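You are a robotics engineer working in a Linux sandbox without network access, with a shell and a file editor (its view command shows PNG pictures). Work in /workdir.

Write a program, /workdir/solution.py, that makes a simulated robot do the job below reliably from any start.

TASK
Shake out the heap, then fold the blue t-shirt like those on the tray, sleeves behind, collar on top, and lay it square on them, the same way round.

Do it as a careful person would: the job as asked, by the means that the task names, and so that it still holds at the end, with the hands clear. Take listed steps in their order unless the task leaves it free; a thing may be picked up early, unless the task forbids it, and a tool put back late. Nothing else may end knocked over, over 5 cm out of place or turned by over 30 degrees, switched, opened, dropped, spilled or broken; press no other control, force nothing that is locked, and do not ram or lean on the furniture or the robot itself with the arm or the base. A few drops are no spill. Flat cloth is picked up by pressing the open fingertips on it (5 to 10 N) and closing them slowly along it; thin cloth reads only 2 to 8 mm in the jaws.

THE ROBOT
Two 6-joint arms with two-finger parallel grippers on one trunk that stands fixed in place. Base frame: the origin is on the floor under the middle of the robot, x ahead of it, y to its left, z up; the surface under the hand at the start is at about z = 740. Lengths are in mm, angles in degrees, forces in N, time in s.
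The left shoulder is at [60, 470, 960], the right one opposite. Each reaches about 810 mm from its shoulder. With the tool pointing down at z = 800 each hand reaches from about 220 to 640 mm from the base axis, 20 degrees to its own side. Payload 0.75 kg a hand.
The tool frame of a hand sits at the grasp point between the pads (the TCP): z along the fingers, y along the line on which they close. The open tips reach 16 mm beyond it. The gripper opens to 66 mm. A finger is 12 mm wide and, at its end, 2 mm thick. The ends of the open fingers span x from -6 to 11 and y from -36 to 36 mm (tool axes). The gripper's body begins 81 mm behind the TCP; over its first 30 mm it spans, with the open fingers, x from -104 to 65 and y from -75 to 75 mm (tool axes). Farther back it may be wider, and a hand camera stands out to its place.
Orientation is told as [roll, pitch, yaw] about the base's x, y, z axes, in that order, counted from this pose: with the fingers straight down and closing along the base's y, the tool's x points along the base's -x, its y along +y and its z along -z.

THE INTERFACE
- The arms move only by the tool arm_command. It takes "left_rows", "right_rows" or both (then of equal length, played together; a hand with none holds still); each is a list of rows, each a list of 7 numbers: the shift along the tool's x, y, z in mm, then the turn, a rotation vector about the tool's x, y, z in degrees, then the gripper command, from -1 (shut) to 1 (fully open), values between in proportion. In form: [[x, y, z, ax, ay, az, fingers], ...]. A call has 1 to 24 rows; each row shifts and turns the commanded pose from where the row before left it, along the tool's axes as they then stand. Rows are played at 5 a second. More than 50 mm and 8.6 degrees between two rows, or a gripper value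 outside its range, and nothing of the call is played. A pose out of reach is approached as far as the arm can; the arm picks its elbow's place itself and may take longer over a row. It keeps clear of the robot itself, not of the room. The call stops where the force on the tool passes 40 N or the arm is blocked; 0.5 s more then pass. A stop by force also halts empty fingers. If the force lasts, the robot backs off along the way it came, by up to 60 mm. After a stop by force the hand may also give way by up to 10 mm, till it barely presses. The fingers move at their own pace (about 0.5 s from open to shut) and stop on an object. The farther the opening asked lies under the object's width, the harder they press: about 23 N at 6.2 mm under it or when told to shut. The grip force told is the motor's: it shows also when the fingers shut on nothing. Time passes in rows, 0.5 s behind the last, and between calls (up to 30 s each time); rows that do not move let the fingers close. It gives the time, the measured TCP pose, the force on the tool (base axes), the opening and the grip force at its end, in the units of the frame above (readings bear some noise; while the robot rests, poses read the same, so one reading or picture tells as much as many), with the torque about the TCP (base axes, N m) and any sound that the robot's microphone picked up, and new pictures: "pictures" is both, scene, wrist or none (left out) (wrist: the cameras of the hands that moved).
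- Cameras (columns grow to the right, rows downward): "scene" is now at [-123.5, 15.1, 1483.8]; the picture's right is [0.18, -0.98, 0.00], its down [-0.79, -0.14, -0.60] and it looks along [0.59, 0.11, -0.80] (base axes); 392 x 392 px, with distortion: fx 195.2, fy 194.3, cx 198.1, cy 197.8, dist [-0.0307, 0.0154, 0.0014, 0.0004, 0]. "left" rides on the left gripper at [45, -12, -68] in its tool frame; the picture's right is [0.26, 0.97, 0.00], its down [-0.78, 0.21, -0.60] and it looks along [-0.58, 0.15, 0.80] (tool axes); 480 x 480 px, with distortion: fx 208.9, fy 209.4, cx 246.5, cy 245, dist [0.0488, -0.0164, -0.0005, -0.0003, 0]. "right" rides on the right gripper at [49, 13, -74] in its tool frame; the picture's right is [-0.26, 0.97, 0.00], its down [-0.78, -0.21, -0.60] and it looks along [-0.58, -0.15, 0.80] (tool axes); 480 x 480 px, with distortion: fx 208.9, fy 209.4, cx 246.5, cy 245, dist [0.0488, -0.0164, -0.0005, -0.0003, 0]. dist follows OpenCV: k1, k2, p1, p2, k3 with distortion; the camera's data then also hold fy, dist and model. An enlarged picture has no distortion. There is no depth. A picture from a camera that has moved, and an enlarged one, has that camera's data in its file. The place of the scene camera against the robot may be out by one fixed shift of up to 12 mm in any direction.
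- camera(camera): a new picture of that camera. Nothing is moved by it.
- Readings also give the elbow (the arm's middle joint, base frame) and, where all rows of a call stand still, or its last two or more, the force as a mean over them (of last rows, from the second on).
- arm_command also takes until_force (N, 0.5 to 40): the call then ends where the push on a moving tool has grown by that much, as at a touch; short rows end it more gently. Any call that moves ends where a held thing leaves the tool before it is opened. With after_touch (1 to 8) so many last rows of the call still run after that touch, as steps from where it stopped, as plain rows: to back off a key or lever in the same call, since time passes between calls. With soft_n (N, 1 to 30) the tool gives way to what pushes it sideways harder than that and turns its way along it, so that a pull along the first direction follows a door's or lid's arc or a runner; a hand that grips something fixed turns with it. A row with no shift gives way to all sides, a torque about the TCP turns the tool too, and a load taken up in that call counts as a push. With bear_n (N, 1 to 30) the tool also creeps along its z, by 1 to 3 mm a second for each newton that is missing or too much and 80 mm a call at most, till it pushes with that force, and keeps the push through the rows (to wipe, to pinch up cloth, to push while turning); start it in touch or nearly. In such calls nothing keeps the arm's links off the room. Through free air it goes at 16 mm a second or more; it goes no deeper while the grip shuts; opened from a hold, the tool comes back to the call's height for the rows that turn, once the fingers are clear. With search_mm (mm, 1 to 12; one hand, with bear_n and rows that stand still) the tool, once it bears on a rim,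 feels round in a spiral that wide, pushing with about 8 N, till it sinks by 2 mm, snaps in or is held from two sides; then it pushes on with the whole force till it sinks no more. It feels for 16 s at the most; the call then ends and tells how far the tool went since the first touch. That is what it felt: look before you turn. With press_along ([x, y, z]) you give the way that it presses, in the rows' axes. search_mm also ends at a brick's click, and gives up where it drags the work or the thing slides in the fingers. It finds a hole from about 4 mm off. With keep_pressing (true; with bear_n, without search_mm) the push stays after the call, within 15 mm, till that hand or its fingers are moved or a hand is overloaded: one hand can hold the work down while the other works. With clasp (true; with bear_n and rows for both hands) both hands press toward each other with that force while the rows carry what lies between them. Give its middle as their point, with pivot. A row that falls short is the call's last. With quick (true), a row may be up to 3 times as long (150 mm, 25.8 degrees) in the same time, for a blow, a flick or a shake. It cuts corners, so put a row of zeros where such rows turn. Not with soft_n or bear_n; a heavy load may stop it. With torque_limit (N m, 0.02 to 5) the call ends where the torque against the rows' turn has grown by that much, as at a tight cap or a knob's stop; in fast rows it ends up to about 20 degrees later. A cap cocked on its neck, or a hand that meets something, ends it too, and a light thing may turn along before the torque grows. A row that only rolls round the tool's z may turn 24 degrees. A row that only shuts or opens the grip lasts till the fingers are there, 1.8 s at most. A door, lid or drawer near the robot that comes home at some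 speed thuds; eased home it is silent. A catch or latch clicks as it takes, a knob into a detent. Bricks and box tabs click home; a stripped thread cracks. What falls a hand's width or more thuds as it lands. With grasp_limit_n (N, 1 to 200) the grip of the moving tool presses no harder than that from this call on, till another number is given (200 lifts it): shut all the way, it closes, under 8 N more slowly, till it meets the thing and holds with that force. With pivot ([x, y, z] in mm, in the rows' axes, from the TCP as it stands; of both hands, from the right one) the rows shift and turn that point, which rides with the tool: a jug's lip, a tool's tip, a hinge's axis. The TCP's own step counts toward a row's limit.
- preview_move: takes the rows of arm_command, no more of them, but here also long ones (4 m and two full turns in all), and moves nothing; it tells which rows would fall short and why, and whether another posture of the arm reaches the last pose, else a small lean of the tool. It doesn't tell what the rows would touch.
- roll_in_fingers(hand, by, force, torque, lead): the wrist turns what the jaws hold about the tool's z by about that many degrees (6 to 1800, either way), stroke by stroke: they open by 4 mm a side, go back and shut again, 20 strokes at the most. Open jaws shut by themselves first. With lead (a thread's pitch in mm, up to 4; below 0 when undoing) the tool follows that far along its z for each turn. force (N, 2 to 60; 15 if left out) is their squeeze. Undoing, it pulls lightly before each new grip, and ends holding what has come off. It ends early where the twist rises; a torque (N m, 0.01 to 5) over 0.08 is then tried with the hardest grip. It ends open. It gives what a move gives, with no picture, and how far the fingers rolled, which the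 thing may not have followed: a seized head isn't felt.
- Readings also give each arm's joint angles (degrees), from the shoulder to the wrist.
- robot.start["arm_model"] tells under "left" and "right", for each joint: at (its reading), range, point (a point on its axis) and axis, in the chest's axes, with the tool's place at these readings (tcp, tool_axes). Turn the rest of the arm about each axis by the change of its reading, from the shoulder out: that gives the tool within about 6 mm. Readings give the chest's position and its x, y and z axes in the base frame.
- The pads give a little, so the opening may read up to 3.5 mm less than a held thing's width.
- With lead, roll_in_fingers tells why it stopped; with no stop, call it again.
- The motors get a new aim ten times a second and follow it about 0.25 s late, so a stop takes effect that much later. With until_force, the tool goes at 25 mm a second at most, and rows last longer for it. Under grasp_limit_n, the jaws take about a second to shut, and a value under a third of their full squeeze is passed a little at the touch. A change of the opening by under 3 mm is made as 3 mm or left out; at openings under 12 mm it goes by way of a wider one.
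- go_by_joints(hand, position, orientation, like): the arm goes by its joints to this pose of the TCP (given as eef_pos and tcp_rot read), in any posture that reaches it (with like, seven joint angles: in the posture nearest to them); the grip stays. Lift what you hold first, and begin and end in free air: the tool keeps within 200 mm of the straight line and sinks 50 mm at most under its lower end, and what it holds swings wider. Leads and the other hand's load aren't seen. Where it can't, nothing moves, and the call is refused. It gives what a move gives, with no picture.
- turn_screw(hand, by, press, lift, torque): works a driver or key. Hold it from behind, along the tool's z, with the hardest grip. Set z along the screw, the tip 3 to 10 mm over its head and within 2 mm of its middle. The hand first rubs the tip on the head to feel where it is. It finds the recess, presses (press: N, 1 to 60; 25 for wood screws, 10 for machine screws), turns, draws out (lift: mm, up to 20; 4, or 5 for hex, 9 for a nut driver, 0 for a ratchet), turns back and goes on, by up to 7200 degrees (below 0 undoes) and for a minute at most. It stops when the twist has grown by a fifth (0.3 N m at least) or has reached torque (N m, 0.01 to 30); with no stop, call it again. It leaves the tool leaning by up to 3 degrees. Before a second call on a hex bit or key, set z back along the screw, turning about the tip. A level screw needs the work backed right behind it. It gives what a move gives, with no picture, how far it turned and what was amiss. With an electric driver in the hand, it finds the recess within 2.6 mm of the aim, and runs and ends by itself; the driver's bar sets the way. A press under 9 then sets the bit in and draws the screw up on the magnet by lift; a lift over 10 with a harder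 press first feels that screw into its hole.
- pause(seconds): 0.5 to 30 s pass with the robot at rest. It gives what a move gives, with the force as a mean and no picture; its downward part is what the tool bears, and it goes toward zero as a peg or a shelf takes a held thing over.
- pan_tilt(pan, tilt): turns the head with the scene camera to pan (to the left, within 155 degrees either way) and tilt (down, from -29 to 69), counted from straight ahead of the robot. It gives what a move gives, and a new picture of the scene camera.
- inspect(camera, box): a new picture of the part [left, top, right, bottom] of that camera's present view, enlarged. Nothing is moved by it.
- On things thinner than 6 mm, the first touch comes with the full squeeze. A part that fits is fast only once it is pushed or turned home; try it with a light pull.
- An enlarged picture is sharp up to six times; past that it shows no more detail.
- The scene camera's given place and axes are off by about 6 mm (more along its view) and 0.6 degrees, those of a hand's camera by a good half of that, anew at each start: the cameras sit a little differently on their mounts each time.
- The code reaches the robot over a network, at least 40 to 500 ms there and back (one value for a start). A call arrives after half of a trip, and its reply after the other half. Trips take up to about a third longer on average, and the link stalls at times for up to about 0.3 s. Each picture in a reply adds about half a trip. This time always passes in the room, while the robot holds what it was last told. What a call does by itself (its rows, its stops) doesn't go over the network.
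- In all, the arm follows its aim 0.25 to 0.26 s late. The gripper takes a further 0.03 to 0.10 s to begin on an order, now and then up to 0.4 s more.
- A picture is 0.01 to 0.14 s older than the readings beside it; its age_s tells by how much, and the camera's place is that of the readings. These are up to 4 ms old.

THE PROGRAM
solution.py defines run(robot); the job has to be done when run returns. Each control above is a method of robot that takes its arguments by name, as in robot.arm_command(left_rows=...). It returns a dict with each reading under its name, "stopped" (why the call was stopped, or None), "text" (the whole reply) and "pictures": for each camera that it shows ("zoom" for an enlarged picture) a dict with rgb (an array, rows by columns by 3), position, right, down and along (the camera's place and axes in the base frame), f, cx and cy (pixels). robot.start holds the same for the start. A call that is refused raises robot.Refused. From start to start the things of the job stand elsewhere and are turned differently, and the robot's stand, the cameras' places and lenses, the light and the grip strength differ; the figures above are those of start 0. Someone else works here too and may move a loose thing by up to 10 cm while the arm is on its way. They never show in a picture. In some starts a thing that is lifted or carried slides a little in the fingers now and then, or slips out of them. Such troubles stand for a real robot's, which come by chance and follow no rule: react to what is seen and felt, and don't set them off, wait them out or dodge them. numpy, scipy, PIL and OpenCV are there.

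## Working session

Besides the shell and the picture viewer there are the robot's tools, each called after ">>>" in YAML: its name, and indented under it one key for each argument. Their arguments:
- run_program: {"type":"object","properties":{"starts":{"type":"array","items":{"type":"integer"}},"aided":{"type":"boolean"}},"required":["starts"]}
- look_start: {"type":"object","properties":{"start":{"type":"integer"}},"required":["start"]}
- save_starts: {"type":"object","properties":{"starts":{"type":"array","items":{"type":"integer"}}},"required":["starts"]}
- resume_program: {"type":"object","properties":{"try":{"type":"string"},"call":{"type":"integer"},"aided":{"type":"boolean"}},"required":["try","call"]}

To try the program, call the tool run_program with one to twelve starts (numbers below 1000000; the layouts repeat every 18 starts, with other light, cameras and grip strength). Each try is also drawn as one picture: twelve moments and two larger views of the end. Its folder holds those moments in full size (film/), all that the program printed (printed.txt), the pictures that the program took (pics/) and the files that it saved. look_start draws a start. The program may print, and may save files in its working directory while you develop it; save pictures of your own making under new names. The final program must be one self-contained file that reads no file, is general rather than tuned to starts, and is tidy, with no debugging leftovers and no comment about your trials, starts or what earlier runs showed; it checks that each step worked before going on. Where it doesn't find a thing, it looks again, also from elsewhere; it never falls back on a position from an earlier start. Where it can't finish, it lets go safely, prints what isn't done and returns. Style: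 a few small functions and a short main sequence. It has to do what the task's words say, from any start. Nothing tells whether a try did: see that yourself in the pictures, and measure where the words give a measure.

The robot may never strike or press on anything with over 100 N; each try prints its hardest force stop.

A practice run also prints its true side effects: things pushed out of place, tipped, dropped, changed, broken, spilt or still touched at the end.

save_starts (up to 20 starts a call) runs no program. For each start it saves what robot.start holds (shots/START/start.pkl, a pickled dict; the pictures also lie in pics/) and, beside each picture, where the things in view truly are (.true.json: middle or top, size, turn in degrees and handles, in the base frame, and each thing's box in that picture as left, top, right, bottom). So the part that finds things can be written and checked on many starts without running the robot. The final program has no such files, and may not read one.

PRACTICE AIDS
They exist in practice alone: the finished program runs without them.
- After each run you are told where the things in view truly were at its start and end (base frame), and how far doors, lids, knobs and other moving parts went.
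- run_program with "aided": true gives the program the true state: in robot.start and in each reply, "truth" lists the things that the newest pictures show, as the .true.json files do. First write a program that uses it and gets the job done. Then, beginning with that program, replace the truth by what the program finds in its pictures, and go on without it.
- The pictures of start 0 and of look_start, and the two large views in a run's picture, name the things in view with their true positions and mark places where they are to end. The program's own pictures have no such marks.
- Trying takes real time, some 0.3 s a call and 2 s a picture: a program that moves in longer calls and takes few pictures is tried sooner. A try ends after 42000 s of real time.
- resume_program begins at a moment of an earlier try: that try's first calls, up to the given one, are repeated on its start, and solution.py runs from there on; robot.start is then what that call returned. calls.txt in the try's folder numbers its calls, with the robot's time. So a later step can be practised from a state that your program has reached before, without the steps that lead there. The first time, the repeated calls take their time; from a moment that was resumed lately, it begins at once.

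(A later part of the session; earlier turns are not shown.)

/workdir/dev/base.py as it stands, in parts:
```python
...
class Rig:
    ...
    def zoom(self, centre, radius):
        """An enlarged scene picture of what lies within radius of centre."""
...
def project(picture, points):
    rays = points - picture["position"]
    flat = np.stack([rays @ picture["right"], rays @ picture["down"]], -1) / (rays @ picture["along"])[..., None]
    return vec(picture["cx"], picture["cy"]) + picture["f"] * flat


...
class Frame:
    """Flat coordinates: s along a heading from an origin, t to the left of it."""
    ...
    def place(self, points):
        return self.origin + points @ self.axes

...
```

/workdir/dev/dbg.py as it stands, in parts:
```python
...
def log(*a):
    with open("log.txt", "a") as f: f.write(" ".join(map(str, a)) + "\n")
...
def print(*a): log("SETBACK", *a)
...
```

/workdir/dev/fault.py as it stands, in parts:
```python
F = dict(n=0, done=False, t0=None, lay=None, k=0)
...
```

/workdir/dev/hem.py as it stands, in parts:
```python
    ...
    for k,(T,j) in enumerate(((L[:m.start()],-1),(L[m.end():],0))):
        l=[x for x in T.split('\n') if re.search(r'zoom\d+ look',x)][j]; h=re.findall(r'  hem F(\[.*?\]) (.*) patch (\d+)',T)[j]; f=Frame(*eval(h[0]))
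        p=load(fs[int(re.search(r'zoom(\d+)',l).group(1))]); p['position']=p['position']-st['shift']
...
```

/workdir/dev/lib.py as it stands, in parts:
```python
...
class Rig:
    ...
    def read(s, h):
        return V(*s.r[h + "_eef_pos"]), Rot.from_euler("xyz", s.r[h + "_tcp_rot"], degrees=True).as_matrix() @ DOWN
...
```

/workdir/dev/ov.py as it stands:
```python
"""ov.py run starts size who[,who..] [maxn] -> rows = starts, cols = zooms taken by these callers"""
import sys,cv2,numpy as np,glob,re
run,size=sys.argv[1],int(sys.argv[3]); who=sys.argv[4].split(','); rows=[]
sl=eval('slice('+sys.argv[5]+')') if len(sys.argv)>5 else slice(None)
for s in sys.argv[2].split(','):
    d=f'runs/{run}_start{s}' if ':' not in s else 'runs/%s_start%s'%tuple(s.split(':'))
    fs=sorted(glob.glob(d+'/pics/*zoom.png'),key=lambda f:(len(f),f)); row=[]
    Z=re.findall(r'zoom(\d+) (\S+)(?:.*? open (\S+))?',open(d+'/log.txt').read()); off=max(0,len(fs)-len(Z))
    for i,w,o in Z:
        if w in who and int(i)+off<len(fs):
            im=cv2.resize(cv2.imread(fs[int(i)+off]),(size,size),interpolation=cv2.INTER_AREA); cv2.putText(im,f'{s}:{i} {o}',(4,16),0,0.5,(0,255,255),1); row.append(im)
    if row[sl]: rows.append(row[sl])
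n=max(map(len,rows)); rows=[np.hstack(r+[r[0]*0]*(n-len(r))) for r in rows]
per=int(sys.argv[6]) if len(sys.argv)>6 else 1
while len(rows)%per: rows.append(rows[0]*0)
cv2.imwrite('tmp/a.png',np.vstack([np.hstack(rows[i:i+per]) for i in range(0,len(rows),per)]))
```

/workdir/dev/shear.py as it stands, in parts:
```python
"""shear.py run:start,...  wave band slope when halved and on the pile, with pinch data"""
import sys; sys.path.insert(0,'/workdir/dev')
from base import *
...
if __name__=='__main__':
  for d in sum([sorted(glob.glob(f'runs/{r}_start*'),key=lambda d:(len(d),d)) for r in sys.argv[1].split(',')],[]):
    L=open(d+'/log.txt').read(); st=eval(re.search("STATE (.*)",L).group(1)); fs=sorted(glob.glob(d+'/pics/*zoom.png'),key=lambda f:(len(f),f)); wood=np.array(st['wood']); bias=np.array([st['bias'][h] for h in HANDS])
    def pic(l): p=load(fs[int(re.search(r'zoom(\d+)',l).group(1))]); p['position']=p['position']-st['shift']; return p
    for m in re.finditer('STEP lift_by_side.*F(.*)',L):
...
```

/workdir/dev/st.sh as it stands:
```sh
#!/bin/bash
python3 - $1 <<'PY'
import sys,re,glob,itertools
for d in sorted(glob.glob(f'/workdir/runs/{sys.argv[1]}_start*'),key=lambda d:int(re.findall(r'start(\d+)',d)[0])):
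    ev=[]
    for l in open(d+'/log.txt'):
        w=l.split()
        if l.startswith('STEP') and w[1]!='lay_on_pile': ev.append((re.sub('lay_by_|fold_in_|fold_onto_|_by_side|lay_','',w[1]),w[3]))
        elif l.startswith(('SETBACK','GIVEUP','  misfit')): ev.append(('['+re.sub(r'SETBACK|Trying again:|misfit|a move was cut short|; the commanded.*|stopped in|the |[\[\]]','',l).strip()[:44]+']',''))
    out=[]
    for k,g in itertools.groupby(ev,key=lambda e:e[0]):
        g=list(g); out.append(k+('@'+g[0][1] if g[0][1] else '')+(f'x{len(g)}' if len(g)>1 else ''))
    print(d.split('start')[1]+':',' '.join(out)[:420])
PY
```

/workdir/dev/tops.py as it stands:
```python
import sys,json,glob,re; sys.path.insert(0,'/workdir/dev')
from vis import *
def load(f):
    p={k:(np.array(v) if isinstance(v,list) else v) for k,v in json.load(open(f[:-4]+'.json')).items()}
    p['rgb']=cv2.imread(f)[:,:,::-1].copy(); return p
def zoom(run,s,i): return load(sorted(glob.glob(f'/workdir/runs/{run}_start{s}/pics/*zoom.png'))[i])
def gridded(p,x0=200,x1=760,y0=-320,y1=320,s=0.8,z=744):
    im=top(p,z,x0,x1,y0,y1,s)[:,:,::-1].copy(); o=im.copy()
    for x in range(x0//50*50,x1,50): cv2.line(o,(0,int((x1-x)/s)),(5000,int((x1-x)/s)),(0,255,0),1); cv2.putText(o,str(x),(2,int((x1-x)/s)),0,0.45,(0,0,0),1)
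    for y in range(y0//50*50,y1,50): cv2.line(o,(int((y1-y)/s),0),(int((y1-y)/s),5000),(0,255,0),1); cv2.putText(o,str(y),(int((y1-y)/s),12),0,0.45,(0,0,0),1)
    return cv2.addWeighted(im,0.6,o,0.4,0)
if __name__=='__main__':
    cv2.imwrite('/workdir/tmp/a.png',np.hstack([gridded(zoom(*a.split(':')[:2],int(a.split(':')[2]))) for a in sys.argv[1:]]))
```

```bash
cd /workdir; bash dev/st.sh 028; rm -f tmp/a.png; python3 dev/fin2.py 028 0,7,16,18,19,22,23,24,26,28,32,35,0@0,7@0,16@0,18@0,19@0,22@0,23@0,24@0,26@0,28@0,32@0,35@0
```

```text
0: corners@7 hem@28 half@41 pile@54 lift@90 [10,-14,-1,4,5,6,2] [7,-3,-2,-2,0,0,-2] [7,-2,-2,-2,-1,-1,-2]
7: corners@7 hem@27 half@40 pile@53 lift@75 [FORCED] corners@119x3 [GIVEUP time]
16: corners@7 hem@29 half@42 pile@55 lift@93 [14,-6,1,6,12,9,7] [10,-2,-10,-6,-7,-6,-6] [10,-2,-10,-6,-5,-5,-5] [( row 4 (right hand): held thing left tool]
18: corners@7 hem@26 half@39 pile@52 lift@72 [14,-19,-2,-1,3,-2,-8] [3,-8,-12,-7,-3,-3,-3] [3,-7,-9,-6,-3,-2,-2]
19: corners@7 [FORCED] corners@28x2 hem@60 half@73 pile@86 lift@106 [-10,-9,-24,-10,5,-5,-10] [11,-8,-13,-3,7,-2,-12] [11,-6,-13,-3,6,0,-10]
22: corners@7 hem@29 [FORCED] corners@49 hem@65 [a pinch caught too little cloth] hem@78 corners@91 half@109 pile@122 lift@161 [-2,-3,-9,3,5,5,4] [-2,-3,-12,-1,0,-1,-2] [-2,-2,-11,0,0,0,-1] [GIVEUP time]
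23: corners@7 hem@27 half@40 [FORCED] corners@59x2 hem@96 half@109 pile@122 lift@144 [-6,2,-2,6,9,4,-2] [-4,2,-13,-7,-1,-6,-1] [0,0,-10,-7,-2,-8,-1]
24: corners@7 hem@28 half@41 pile@54 lift@109 [0,-7,8,9,9,8,4] [-4,-5,-7,-4,-3,-3,-5] [-3,-5,-7,-4,-3,-3,-5]
26: corners@7 hem@28 half@41 pile@54 lift@76 [-10,3,0,0,4,4,4] [1,1,-1,2,4,3,3] [1,5,-1,2,4,3,3] [( row 4 (right hand): held thing left tool]
28: corners@7 hem@29 half@42 pile@55 lift@94 [-5,-11,-14,-14,-12,-11,-13] [-5,-6,-9,-7,-5,-3,-2] [-5,-6,-8,-7,-4,-3,-2]
32: corners@7 hem@29 half@42 pile@55 lift@77 [-16,6,-23,-10,-4,-4,-3] [-6,4,-3,-3,-2,-2,-3] [-5,4,-3,-3,-1,-2,-2]
35: corners@7 hem@27 half@40 pile@53 lift@90 [( row 1 (right hand): held thing left tool] corners@143 [a pinch caught too little cloth] corners@156x2 hem@187 half@201 pile@214 lift@249 [0,-4,9,11,8,7,1] [-13,4,-13,-8,-2,-2,-3] [-11,4,-11,-7,-1,-2,-3]
```

View /workdir/tmp/a.png

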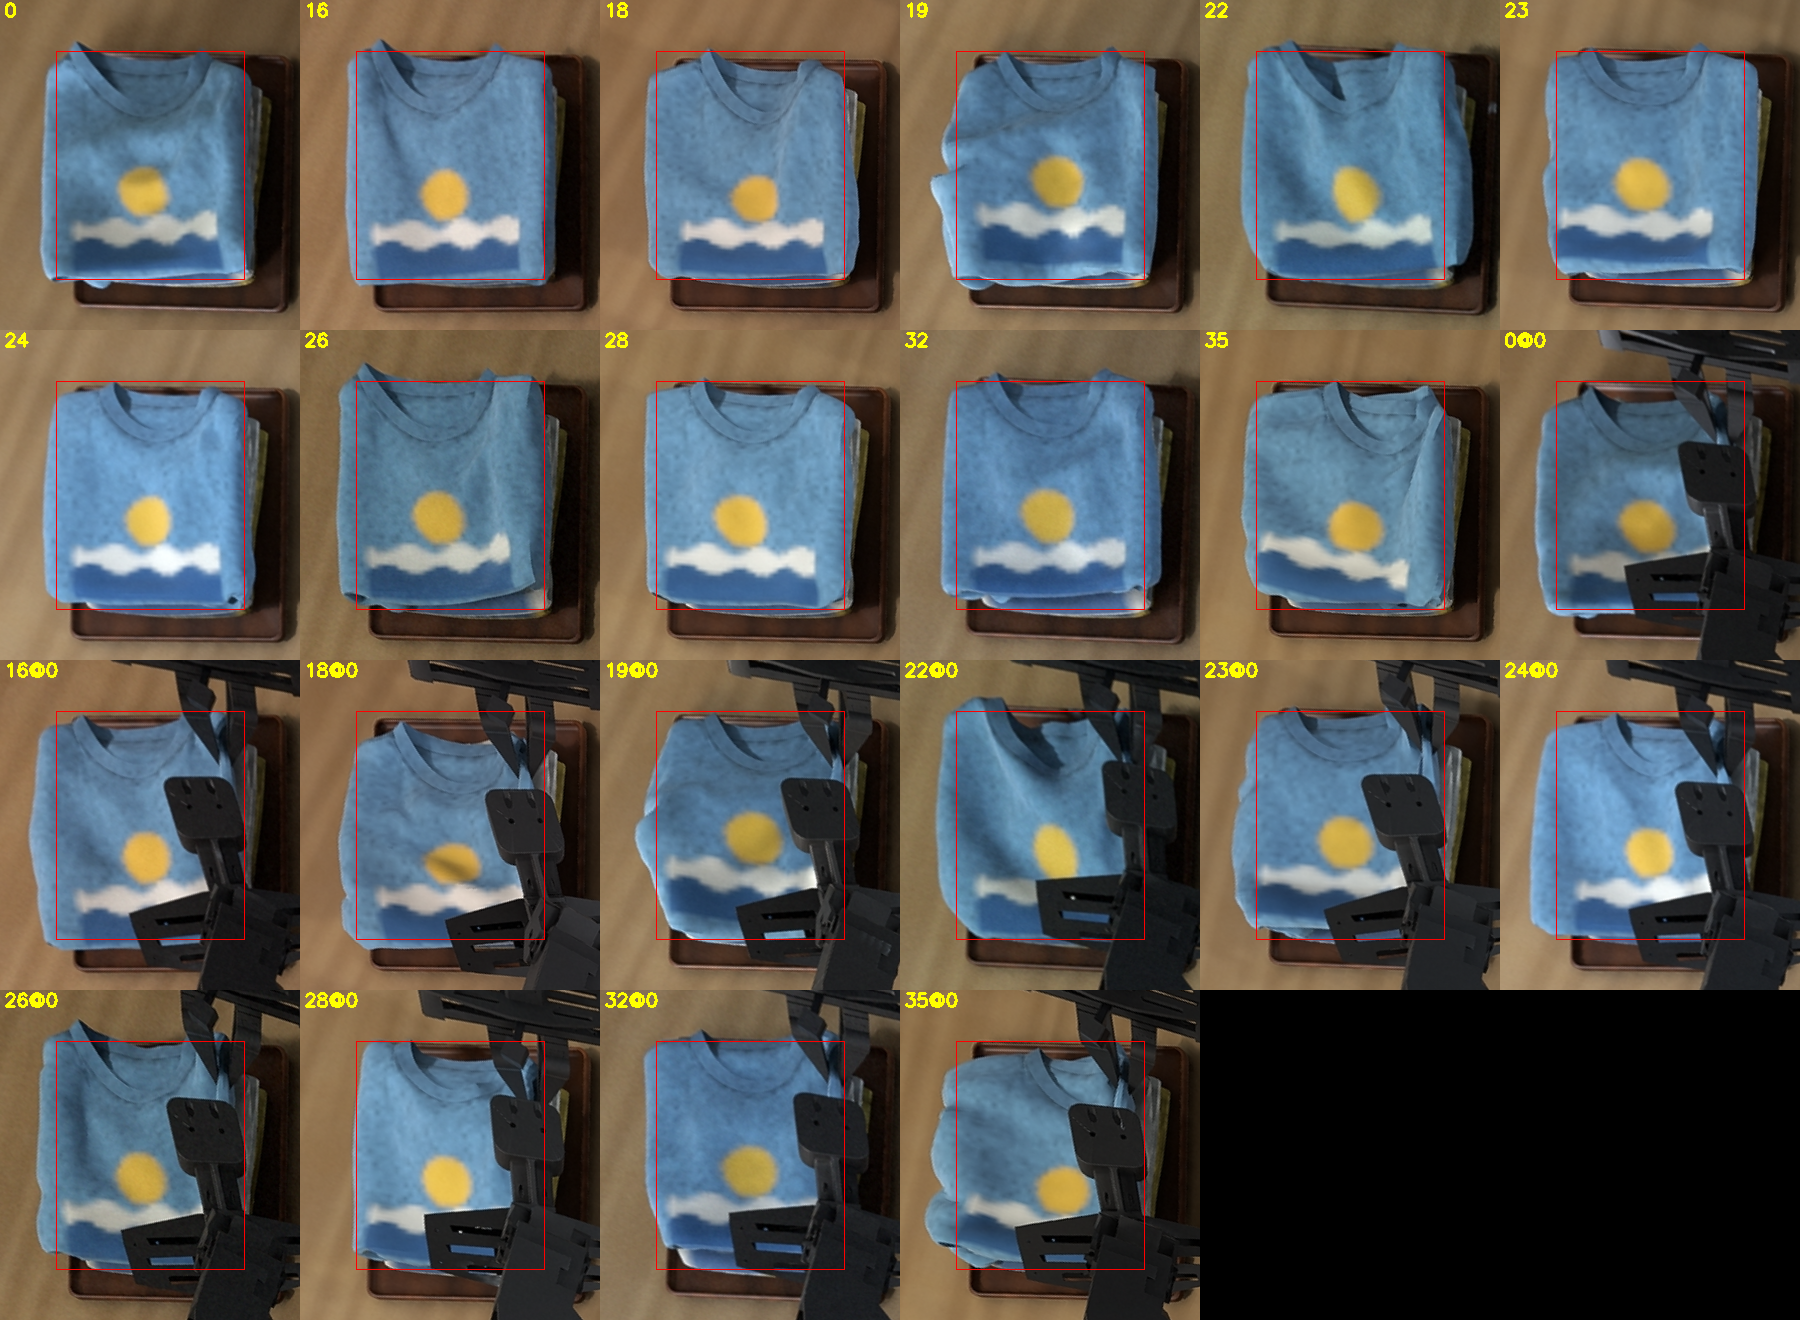

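```bash
cd /workdir && cp dev/base.py dev/base_028.py && cp dev/steps.py dev/steps_028.py; tail -12 runs/028_start18/log.txt | cut -c1-420; for s in 16 26 35; do echo == $s; grep -B4 -A3 "held thing left" runs/028_start$s/log.txt | grep -v "^#.*zoom" | cut -c1-250 | tail -9; done; echo; grep -B4 -A2 "held thing left" runs/027_start35/log.txt | cut -c1-250 | tail -8
```

```text
  .108 t=179.9  r [444.6, -488.6, 756.1] [21.8, -0.7, 83.2] F[6.8, 2.1, 6.6] J[2, 68, -88] o=7.6
#109 t=179.9 zoom27 find_tray own [[370, -461, 788], [369, -536, 796], [302, -424, 796], [312, -482, 791]] neck [397.0, -500.0, 791.0] open 0.29 top 821.0 | corners [[179, -543, 801], [373, -571, 801], [403, -391, 800], [206, -363, 811]] | tray [([309.0, -461.0, 746.0], -103.0), ([304.0, -465.0, 776.0], -102.0)]
  find_tray F[311, -457, -14]
  .110 t=181.0  r [443.3, -490.2, 756.1] [21.9, -0.9, 84.2] F[7.1, 3.6, 3.9] J[2, 68, -89] o=15.4
  .111 t=182.4  r [458.7, -498.0, 869.8] [23.7, -0.7, 84.1] F[0.1, 0.0, -3.5] J[1, 88, -89] o=15.6
  .112 t=183.8  r [320.3, -479.1, 1058.1] [0.7, 0.0, 0.9] F[4.8, -0.1, 2.9] J[1, 89, -4] o=65.9
#113 t=183.8 zoom28 find_tray own [[370, -461, 788], [369, -536, 796], [302, -424, 796], [312, -482, 791]] neck [397.0, -499.0, 791.0] open 0.29 top 821.0 | corners [[179, -543, 801], [373, -571, 801], [403, -391, 799], [206, -363, 811]] | tray [([309.0, -461.0, 746.0], -103.0), ([304.0, -465.0, 776.0], -102.0)]
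  find_tray F[309, -461, -13]
#114 t=183.8 zoom29 find_tray own [[370, -461, 788], [369, -536, 796], [302, -424, 796], [312, -482, 791]] neck [397.0, -499.0, 791.0] open 0.29 top 821.0 | corners [[179, -543, 801], [373, -571, 801], [403, -391, 799], [206, -363, 811]] | tray [([309.0, -461.0, 746.0], -103.0), ([304.0, -465.0, 776.0], -102.0)]
  find_tray F[309, -462, -14]
#115 t=183.8 zoom30 run own [[370, -461, 788], [369, -536, 796], [302, -424, 796], [312, -482, 791]] neck [397.0, -499.0, 791.0] open 0.29 top 821.0 | corners [[179, -543, 801], [373, -571, 801], [403, -391, 799], [206, -363, 811]] | tray [([309.0, -461.0, 746.0], -103.0), ([304.0, -465.0, 776.0], -102.0)]
real 1619.3410897254944
== 16
  .131 t=222.4  r [552.4, -315.4, 759.8] [21.0, 0.7, 135.8] F[9.6, 5.4, 9.6] J[-9, 90, -113] o=15.1
  find_tray F[420, -348, 7]
  .133 t=224.4  r [551.3, -316.5, 758.7] [21.6, 0.2, 137.4] F[-7.7, -2.2, 8.5] J[-10, 91, -115] o=17.3
#134 !! stopped in row 4 (right hand): the held thing left the tool; the commanded pose is now the measured one []
  .134 t=226.6  r [558.5, -306.2, 860.8] [17.2, 3.0, 137.3] F[2.9, 1.2, 1.2] J[-10, 96, -115] o=14.6
SETBACK Trying again: a move was cut short (stopped in row 4 (right hand): the held thing left the tool; the commanded pose is now the measured one)
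  .135 t=227.7  r [558.0, -305.9, 860.8] [17.2, 2.8, 137.3] F[-0.5, 0.8, 1.0] J[-10, 96, -115] o=29.5
  .136 t=229.2  r [563.7, -295.0, 974.1] [5.9, 9.0, 136.0] F[-0.5, 0.7, -3.7] J[-11, 96, -113] o=29.5
  .137 t=231.1  r [319.7, -477.9, 1068.1] [0.3, -0.4, 1.0] F[5.3, 0.0, 2.6] J[0, 91, -3] o=65.5
== 26
  .114 t=178.7  r [490.4, -405.2, 763.4] [19.3, 0.0, 114.9] F[9.6, 5.7, 14.8] J[-5, 73, -102] o=15.2
  find_tray F[369, -385, -16]
  .116 t=180.2  r [488.1, -407.5, 760.5] [20.1, 0.1, 116.9] F[8.0, 3.1, 12.3] J[-6, 73, -104] o=17.9
#117 !! stopped in row 4 (right hand): the held thing left the tool; the commanded pose is now the measured one []
  .117 t=182.1  r [490.6, -407.6, 820.2] [23.8, -0.6, 116.5] F[-2.2, -1.1, 0.9] J[-6, 86, -104] o=14.7
SETBACK Trying again: a move was cut short (stopped in row 4 (right hand): the held thing left the tool; the commanded pose is now the measured one)
  .118 t=183.1  r [490.6, -407.6, 820.2] [23.8, -0.6, 116.5] F[-1.8, -0.1, -0.2] J[-6, 86, -104] o=29.7
  .119 t=184.5  r [510.0, -400.1, 933.5] [25.2, -0.8, 115.8] F[-0.9, -0.2, -3.8] J[-6, 108, -105] o=29.7
  .120 t=186.1  r [318.3, -479.9, 1066.2] [0.5, -0.3, 1.1] F[4.5, 0.4, 2.8] J[0, 90, -4] o=65.8
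== 35
  .93 t=138.1 bear l [345.2, 179.4, 759.4] [0.1, -10.0, -65.9] F[-3.6, 3.7, 10.8] J[8, 28, -29] o=55.5 r [393.2, 29.0, 755.2] [-0.5, 20.1, -63.8] F[-6.0, -8.8, 8.8] J[21, 62, 105] o=55.9
#94 !! stopped in row 2 (left hand): the held thing left the tool; the commanded pose is now the measured one []
  .94 t=140.0 bear l [346.8, 178.6, 759.2] [0.6, -10.4, -66.4] F[-1.2, 0.6, 2.2] J[8, 27, -29] o=13.2 r [392.8, 32.0, 756.2] [-0.3, 20.5, -63.8] F[5.7, 5.5, 1.1] J[21, 62, 105] o=12.9
#95 !! stopped in row 1 (right hand): the held thing left the tool; the commanded pose is now the measured one []
  .95 t=141.0 bear l [347.1, 176.9, 759.5] [0.5, -10.9, -66.3] F[-0.4, 1.6, 1.6] J[8, 27, -29] o=7.9 r [392.8, 33.0, 756.8] [-0.3, 20.8, -64.0] F[2.8, 3.9, 0.1] J[22, 62, 105] o=11.5
SETBACK Trying again: a move was cut short (stopped in row 1 (right hand): the held thing left the tool; the commanded pose is now the measured one)
  .96 t=142.0  l [347.4, 177.4, 759.5] [0.7, -10.8, -66.4] F[-0.1, 1.1, 1.2] J[8, 27, -29] o=29.7
  .97 t=143.4  l [336.8, 188.6, 880.9] [0.2, -9.8, -66.7] F[-0.4, 0.7, -4.3] J[5, 47, -26] o=29.8
  .98 t=145.1  l [318.2, 480.5, 1057.8] [-0.7, 1.0, -0.6] F[-0.8, 0.3, -4.5] J[1, 90, -4] o=65.8

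  .168 t=262.2 bear l [550.0, 141.7, 757.2] [-0.2, -4.1, -33.8] F[0.4, -1.2, 8.9] J[0, 67, 0] o=2.9 r [323.0, 112.1, 760.4] [-0.2, -19.8, 66.1] F[-1.7, -8.5, 9.7] J[0, 49, 0] o=7.0
  .169 t=263.5  l [545.5, 140.8, 848.6] [0.1, -5.3, -33.2] F[-2.2, 0.8, -4.2] J[0, 75, 1] o=2.9 r [317.7, 96.5, 841.9] [0.0, -17.1, 67.0] F[1.3, 2.2, -3.4] J[0, 60, -2] o=6.8
  .170 t=266.1  l [503.1, 147.1, 1151.3] [18.5, -24.7, -75.5] F[-0.7, -6.6, -4.2] J[0, 80, -36] o=2.9 r [491.4, -106.0, 1153.9] [-19.5, -28.6, 78.3] F[-9.4, 0.8, -8.5] J[1, 77, -33] o=6.8
#171 !! stopped in row 1 (right hand): the held thing left the tool; the commanded pose is now the measured one []
  .171 t=267.8  l [517.5, 184.1, 1152.5] [18.3, -22.2, -72.6] F[0.9, 1.1, 0.5] J[0, 83, -37] o=2.9 r [514.2, -149.3, 1153.4] [-19.2, -25.8, 74.5] F[-10.5, -7.6, -7.2] J[0, 80, -35] o=0.0
SETBACK Trying again: a move was cut short (stopped in row 1 (right hand): the held thing left the tool; the commanded pose is now the measured one)
  .172 t=268.9  r [515.9, -148.2, 1153.5] [-19.7, -26.3, 74.6] F[5.8, 3.7, 4.6] J[0, 79, -35] o=30.0
  .173 t=270.4  r [487.6, -165.9, 1260.5] [-30.9, -37.0, 80.7] F[3.0, 1.4, -0.1] J[0, 75, -35] o=30.0
```

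View /workdir/runs/028_start18/film.png

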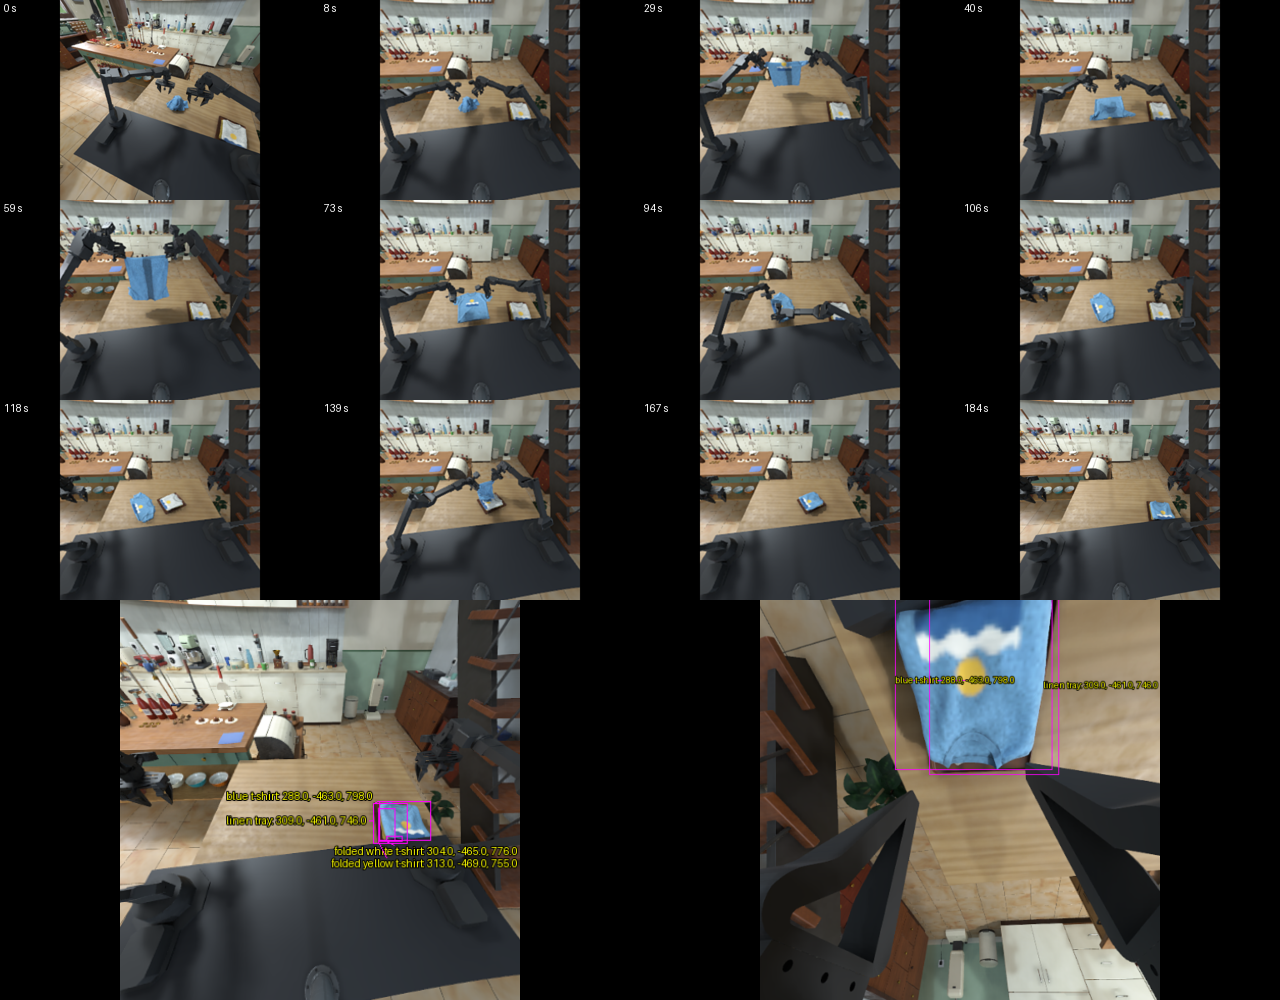

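```bash
cd /workdir; grep -h STATE runs/028_start18/log.txt runs/028_start26/log.txt | cut -c1-80; sed -n '/lies_square/,$p' runs/028_start26/log.txt | grep -v "^#.*zoom" | sed 's/J\[[^]]*\]//' | cut -c1-110 | sed -n '6,17p;28,40p'; python3 - <<'EOF'
import re,glob
for d in sorted(glob.glob('runs/02[678]_start*'),key=lambda d:(d[:8],len(d),d)):
    L=open(d+'/log.txt').read(); out=[]
    for seg in L.split('find_rim')[1:]:
        o=[float(l.split('o=')[1]) for l in seg.split('\n') if l.startswith('  .') and ' l [' not in l][3:7]
        n=len(re.findall('find_tray',re.split(r'o=6[56]',seg)[0]))-1
        out.append('%.0f>%.0f(%d)'%(o[0],o[min(n,3)],n))
    print(d[7:].replace('_start',':'),*out,end=' | ')
EOF
rm -f tmp/a.png; python3 dev/ov.py 028 19,22,23,35,7 235 look -9,-1
```

```text
STATE {'home': [313.02443430562835, -459.17223056773287, -12.45553004116113], 's
STATE {'home': [377.0790501275314, -425.0082239565129, 2.266019629364517], 'shif
  find_tray F[469, -203, -68]
  .106 t=168.7  r [519.1, -340.1, 781.6] [21.5, 0.3, 21.5] F[0.6, -0.2, 2.8]  o=28.1
  .107 t=169.9  r [515.2, -327.8, 761.3] [21.5, 0.4, 21.5] F[0.2, 0.3, 1.8]  o=28.1
  .108 t=171.5 bear r [515.3, -326.4, 756.6] [21.4, 0.3, 21.3] F[-0.6, -3.4, 11.0]  o=27.6
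  .109 t=172.5  r [515.1, -323.3, 755.0] [21.5, -0.1, 22.0] F[1.0, -0.6, 8.8]  o=6.9
  .110 t=176.4  r [516.6, -400.4, 761.1] [20.3, -1.0, 91.4] F[8.8, 3.8, 11.7]  o=11.5
  find_tray F[401, -352, -28]
  .112 t=177.5  r [490.5, -405.0, 762.0] [19.7, -0.4, 103.4] F[12.7, 4.6, 12.8]  o=11.5
  find_tray F[365, -383, -17]
  .114 t=178.7  r [490.4, -405.2, 763.4] [19.3, 0.0, 114.9] F[9.6, 5.7, 14.8]  o=15.2
  find_tray F[369, -385, -16]
  .116 t=180.2  r [488.1, -407.5, 760.5] [20.1, 0.1, 116.9] F[8.0, 3.1, 12.3]  o=17.9
  find_tray F[354, -391, -14]
  .126 t=190.9  r [489.6, -430.1, 783.4] [21.8, 0.2, 74.8] F[6.0, -1.0, -1.4]  o=27.6
  .127 t=192.1  r [480.7, -424.2, 767.9] [21.3, 0.0, 74.9] F[2.9, -0.7, 1.1]  o=27.6
  .128 t=193.7 bear r [479.0, -423.5, 760.0] [20.9, -0.1, 74.8] F[6.7, -1.2, 9.7]  o=26.9
  .129 t=194.7  r [477.9, -423.0, 758.2] [21.1, -0.4, 75.3] F[2.6, -1.6, 8.9]  o=6.9
  .130 t=196.9  r [500.5, -421.7, 759.5] [22.7, 0.0, 91.0] F[-11.1, -3.0, 10.8]  o=6.9
  find_tray F[374, -411, -6]
  .132 t=197.9  r [500.9, -420.7, 759.8] [22.7, 0.3, 98.6] F[-12.1, -3.1, 11.0]  o=8.5
  find_tray F[373, -412, -6]
  .134 t=198.8  r [501.6, -419.6, 760.1] [22.8, 0.1, 106.2] F[3.4, -3.1, 12.6]  o=10.6
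  find_tray F[377, -413, -6]
  .136 t=200.0  r [502.0, -419.1, 759.8] [22.5, 0.2, 107.4] F[-2.6, -4.2, 11.6]  o=14.0
  .137 t=201.4  r [517.5, -400.0, 863.9] [24.4, -0.7, 108.8] F[-0.4, -0.6, -3.6]  o=15.4
6:0 | 6:1 7>12(7) 7>16(5) 7>16(5) | 6:2 7>16(5) 6>16(5) | 6:4 7>16(5) 6>10(7) 6>16(5) 6>13(7) 6>16(5) | 6:7 6>16(5) 7>16(5) | 6:9 6>16(5) 6>16(5) | 6:11 7>16(3) 6>6(7) 6>16(5) | 6:12 7>16(5) 7>16(5) 7>16(5) | 6:13 6>16(5) 6>15(5) | 6:14 6>9(7) 6>11(7) | 6:15 7>6(7) 7>10(7) | 6:16 6>12(7) 6>14(7) | 7:18 6>6(7) 6>16(5) 6>16(5) 6>16(5) 6>16(5) | 7:19 7>16(5) 6>16(5) | 7:21 6>16(5) 6>12(7) | 7:22 6>16(5) 6>10(7) 6>7(7) | 7:23 6>6(7) 6>12(7) 6>16(3) | 7:24 7>16(5) 6>10(7) 6>11(7) 7>16(3) | 7:26 6>12(7) 7>15(7) 7>9(7) | 7:27 6>6(7) 6>12(7) | 7:28 7>16(5) 7>8(7) 6>17(5) | 7:31 6>16(5) 7>16(5) | 7:32 6>12(7) 6>15(5) 6>12(8) | 7:35 6>16(3) 7>6(7) 6>16(5) 6>7(7) 6>16(3) 6>6(7) 6>16(5) 6>16(5) | 8:0 6>6(7) 6>16(3) 6>16(5) | 8:7 6>6(7) 7>16(5) | 8:16 6>14(7) 6>16(5) 7>15(7) 6>10(7) | 8:18 6>16(5) 7>15(5) | 8:19 7>16(5) 6>15(5) | 8:22 6>16(5) 6>10(7) 6>10(7) | 8:23 6>6(7) 6>12(7) 6>16(3) | 8:24 7>16(5) 6>11(7) 7>16(5) 6>10(7) 7>16(3) | 8:26 6>10(7) 7>15(7) 7>11(7) | 8:28 7>16(5) 7>8(7) 6>7(7) | 8:32 6>10(7) 6>10(8) 6>16(4) | 8:35 6>16(3) 6>6(7) 6>16(5) 6>16(5) 6>16(3) 6>16(5) 6>16(5) 6>7(7) | 
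```

View /workdir/tmp/a.png

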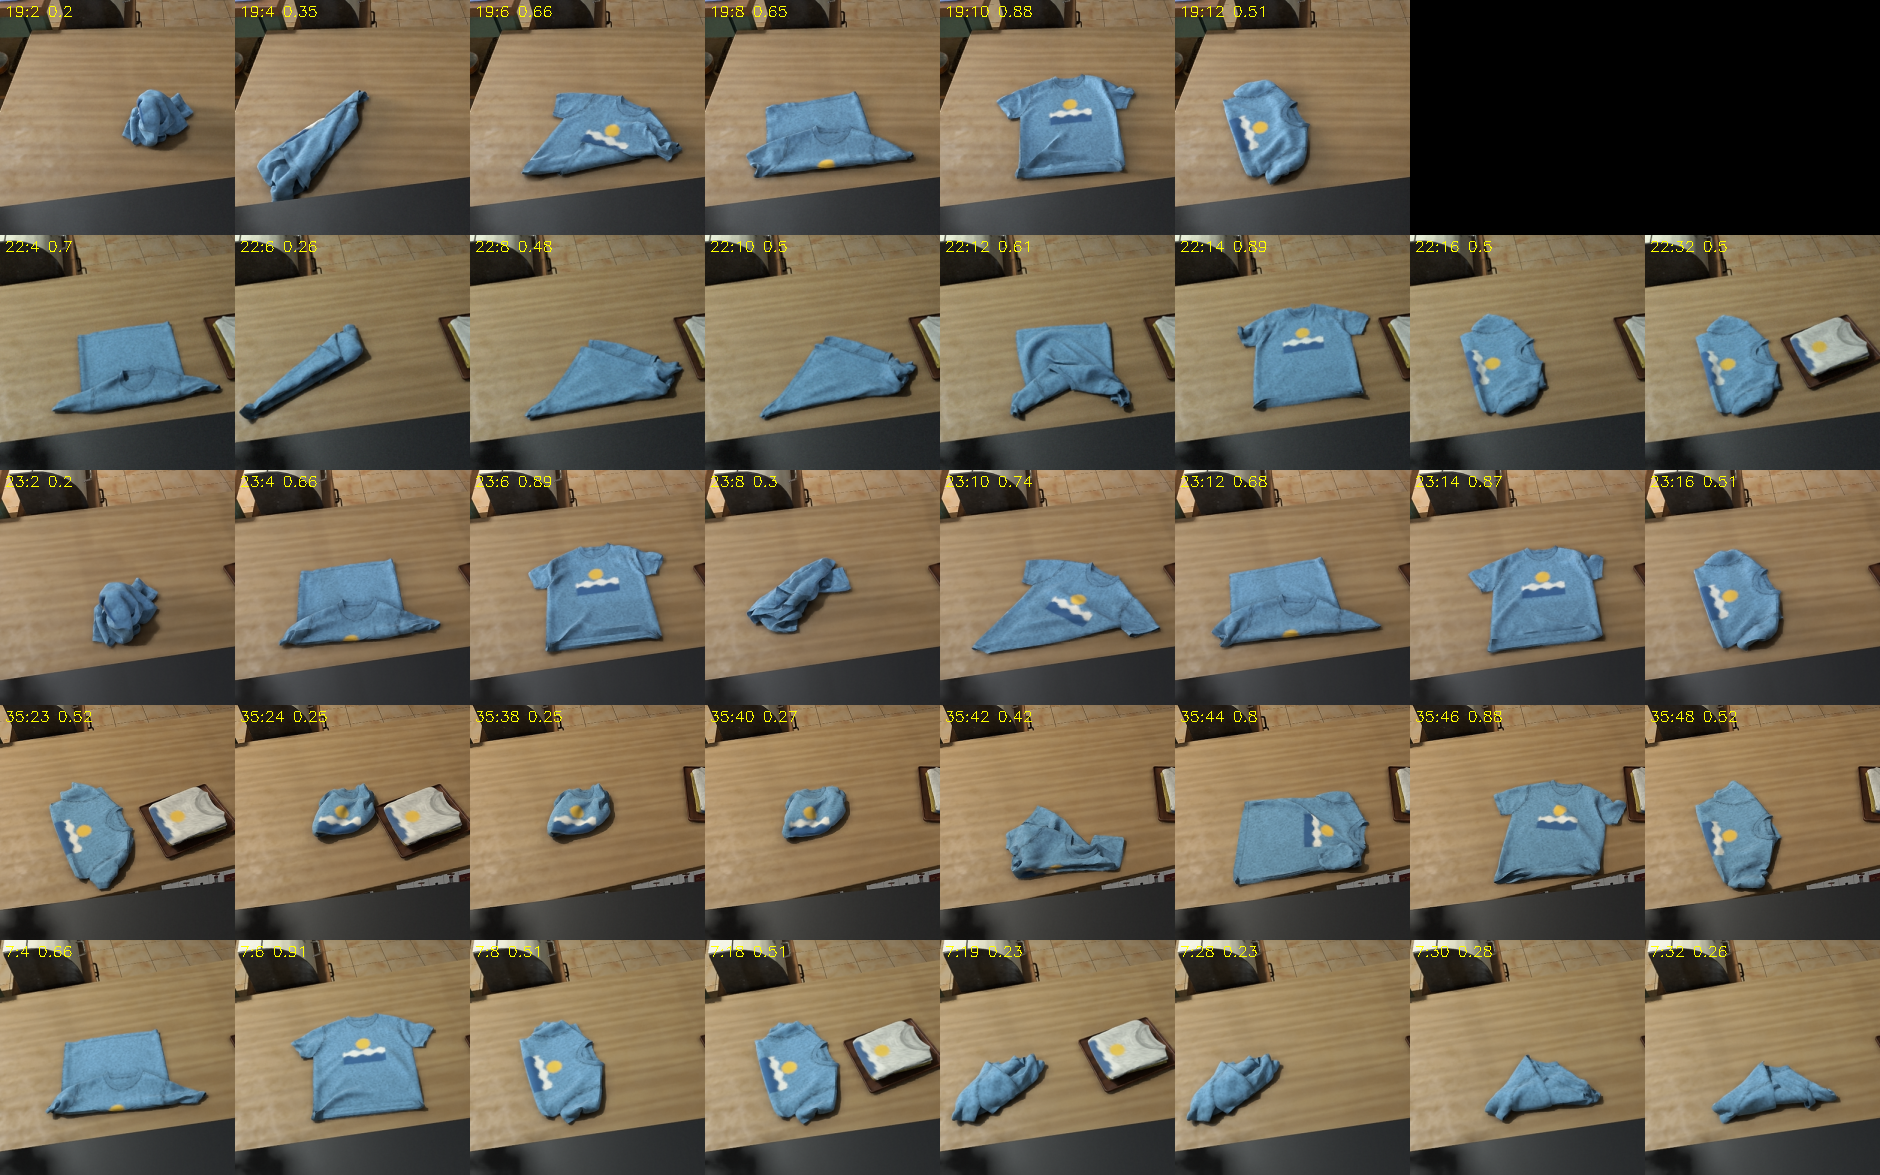

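```bash
cd /workdir && cat > dev/spread.py <<'EOF'
"""spread.py runs: top views of the shirt before each fold_in_half with the openings of the last pinch"""
import sys; sys.path.insert(0,'/workdir/dev')
from shear import *
ims=[]
for d in sum([sorted(glob.glob(f'runs/{r}_start*'),key=lambda d:(len(d),d)) for r in sys.argv[1].split(',')],[]):
    L=open(d+'/log.txt').read(); st=eval(re.search("STATE (.*)",L).group(1)); fs=sorted(glob.glob(d+'/pics/*zoom.png'),key=lambda f:(len(f),f))
    for m in re.finditer('STEP fold_in_half',L):
        pre=L[:m.start()]; p=load(fs[int(re.findall(r'zoom(\d+) look\b',pre)[-1])]); p['position']=p['position']-st['shift']; f=Frame(*eval(re.findall(r'  hem F(\[.*?\])',pre)[-1]))
        A=[re.findall(r'o=(\S+)',x) for x in pre.split('STEP')[-1].split('\n') if x.startswith('  .')]; A=[a for a in A if len(a)==2 and float(a[0])<12]
        S,Tt=np.meshgrid(np.arange(450,-40,-2.),np.arange(265,-265,-2.),indexing='ij'); px=project(p,np.dstack([f.place(np.dstack([S,Tt])),S*0+745])).astype(np.float32)
        im=cv2.remap(p['rgb'][:,:,::-1].copy(),px[...,0],px[...,1],cv2.INTER_LINEAR); cv2.putText(im,d[6:].replace('_start',':')+' '+' '.join(A[0])+' > '+' '.join(A[-1]),(4,14),0,0.45,(0,255,255),1); ims.append(im)
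n=min(7,len(ims))
while len(ims)%n: ims.append(ims[0]*0)
cv2.imwrite('tmp/a.png',np.vstack([np.hstack(ims[i:i+n]) for i in range(0,len(ims),n)]))
EOF
rm -f tmp/a.png; python3 dev/spread.py 027,028
```

```text
(no output)
```

View /workdir/tmp/a.png

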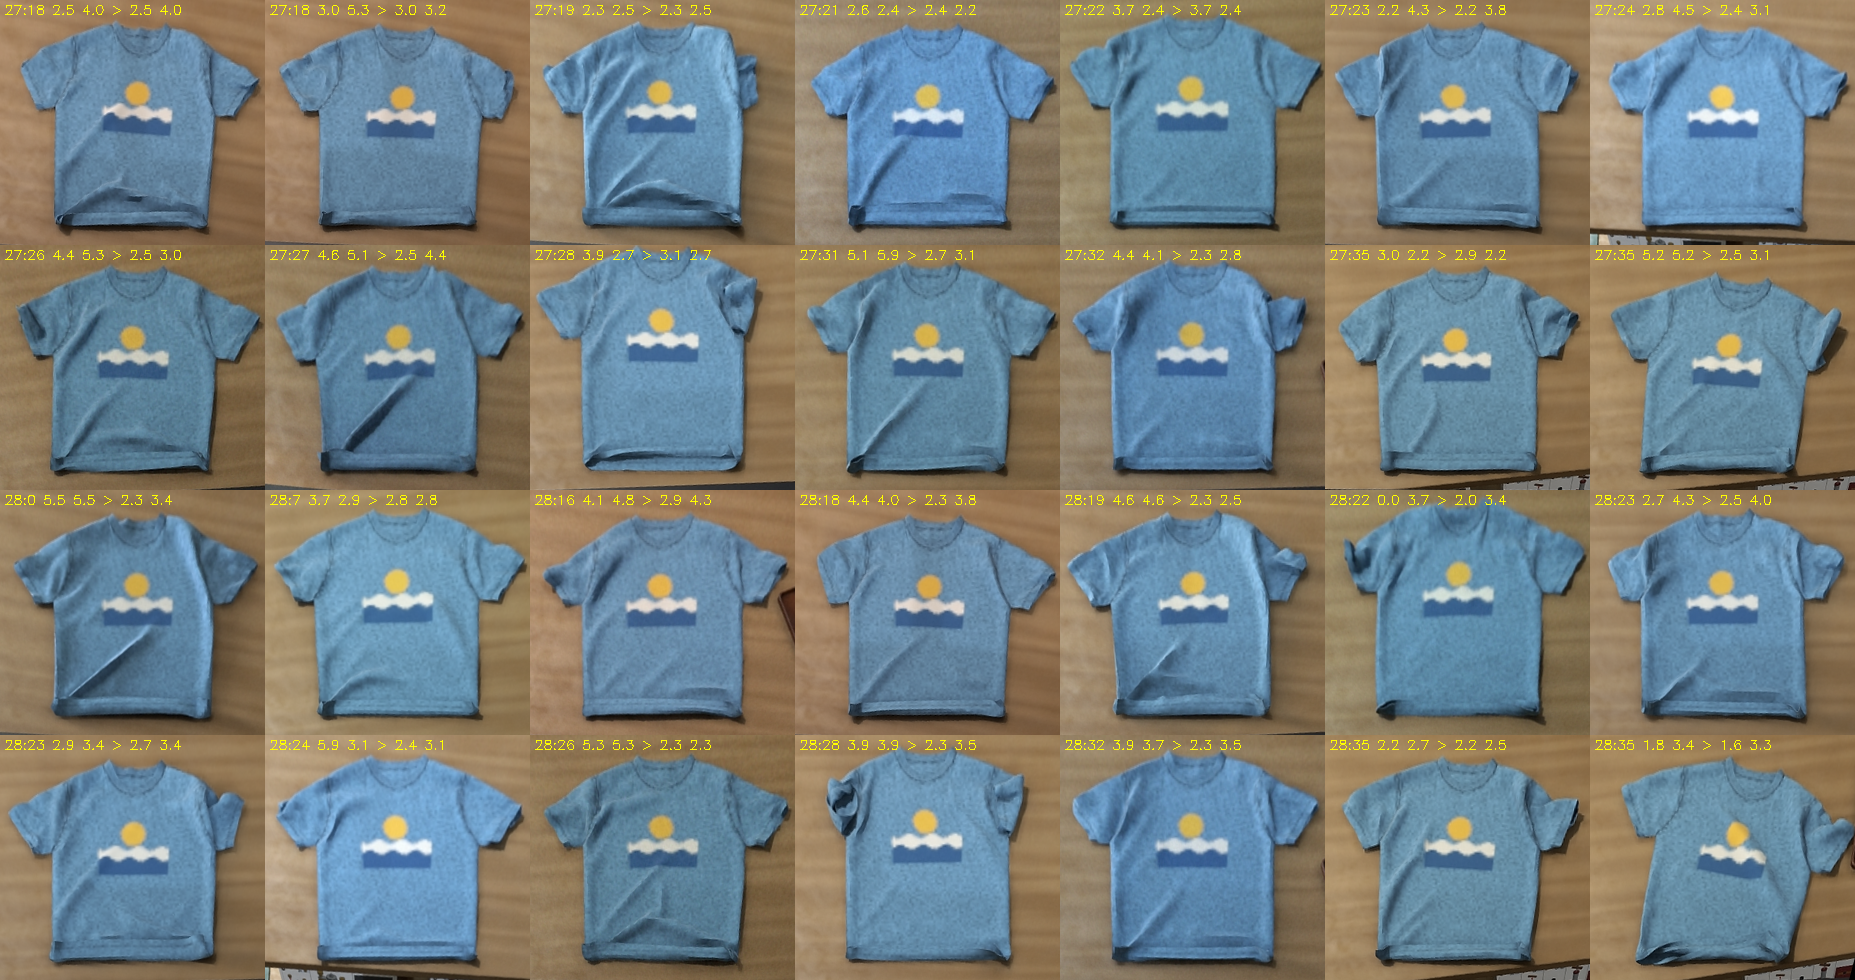

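```bash
cd /workdir && python3 dev/fin.py 028 0,16,18,19,22,23,24,26,28,32,35 look_at_pile -1 | sed 's/, /,/g' | cut -c1-190; python3 dev/meas.py 028 | awk -F'|' '{split($1,a," "); print a[1], $NF}' | awk '{printf "%s %s %s; ", $1,$6,$7}'; ls shots | head -3; python3 -c "
import json,glob
f=glob.glob('shots/2/pics/*scene.true.json')[0]; d=json.load(open(f))
for t in (d if isinstance(d,list) else d.get('things',d)): 
    if 'shirt' in str(t.get('name')): print(t)"
```

```text
0 corners [[-121,87,21],[-106,-98,19],[80,97,14],[93,-90,10]] own [[67,18,1],[42,-45,6],[17,38,9],[-24,-14,8]] neck [104,9,6] top 36.0 open 0.3
16 corners [[-124,87,19],[-117,-93,11],[88,86,23],[89,-102,11]] own [[63,16,1],[67,-37,1],[26,29,11],[-16,-25,0]] neck [105,6,3] top 31.0 open 0.31
18 corners [[-108,-101,22],[-105,91,12],[83,93,13],[89,-89,14]] own [[64,17,1],[79,-56,9],[-10,39,9],[12,-15,4]] neck [98,-15,4] top 34.0 open 0.3
19 corners [[-112,96,1],[-110,-98,14],[86,78,17],[98,-102,6]] own [[23,-4,1],[64,-34,4],[22,38,22],[-3,2,1]] neck [107,-4,1] top 54.0 open 0.31
22 corners [[-116,63,25],[-100,-108,18],[85,87,13],[98,-91,19]] own [[67,8,1],[84,-41,1],[-4,7,12],[-7,-25,6]] neck [99,5,6] top 41.0 open 0.3
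23 corners [[-114,68,22],[-107,-94,15],[93,-105,10],[99,87,17]] own [[66,3,1],[93,-51,1],[33,22,17],[4,-8,5]] neck [106,8,1] top 42.0 open 0.29
24 corners [[-105,-97,18],[-104,91,19],[94,-89,10],[94,95,3]] own [[74,13,1],[72,-21,3],[1,46,9],[3,-28,0]] neck [103,-11,2] top 34.0 open 0.29
26 corners [[-111,92,13],[-96,-91,26],[96,91,5],[103,-88,25]] own [[76,19,1],[79,-49,1],[27,25,9],[-21,-17,5]] neck [108,17,7] top 37.0 open 0.3
28 corners [[-107,83,26],[-106,-91,15],[87,-94,10],[94,96,15]] own [[80,12,1],[70,-45,3],[15,37,14],[3,7,5]] neck [101,-4,3] top 37.0 open 0.29
32 corners [[-111,80,25],[-91,-105,22],[96,91,5],[105,-92,2]] own [[79,20,2],[95,-37,1],[19,34,11],[5,-8,0]] neck [108,2,4] top 38.0 open 0.29
35 corners [[-107,-97,26],[-99,79,27],[87,92,9],[109,-74,8]] own [[43,-29,1],[98,-66,2],[-32,36,13],[26,-5,1]] neck [93,-31,8] top 45.0 open 0.28
028:0 sun-29,1 r-109; 028:7  ; 028:16 sun-33,0 r-112; 028:18 sun-36,-10 r-115; 028:19 sun-19,-12 r-114; 028:22 sun-31,-10 r-130; 028:23 sun-22,3 r-113; 028:24 sun-29,-2 r-113; 028:26 sun-26,6 r-105; 028:28 sun-29,4 r-108; 028:32 sun-23,-3 r-119; 028:35  ; 028:35 sun-34,-10 r-109; 0
1
10
{'name': 'blue t-shirt', 'centre': [443.0, -104.0, 774.0], 'corners': [[355.0, -34.0, 746.0], [472.0, -226.0, 752.0], [527.0, -178.0, 776.0], [390.0, 4.0, 744.0]], 'top_z': 857.0, 'own_corners': [[363.0, -98.0, 741.0], [435.0, -100.0, 741.0], [472.0, -210.0, 741.0], [402.0, -20.0, 741.0]], 'lies_open': 0.2, 'neck': [525.0, -143.0, 748.0], 'box': [155, 202, 201, 246]}
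```

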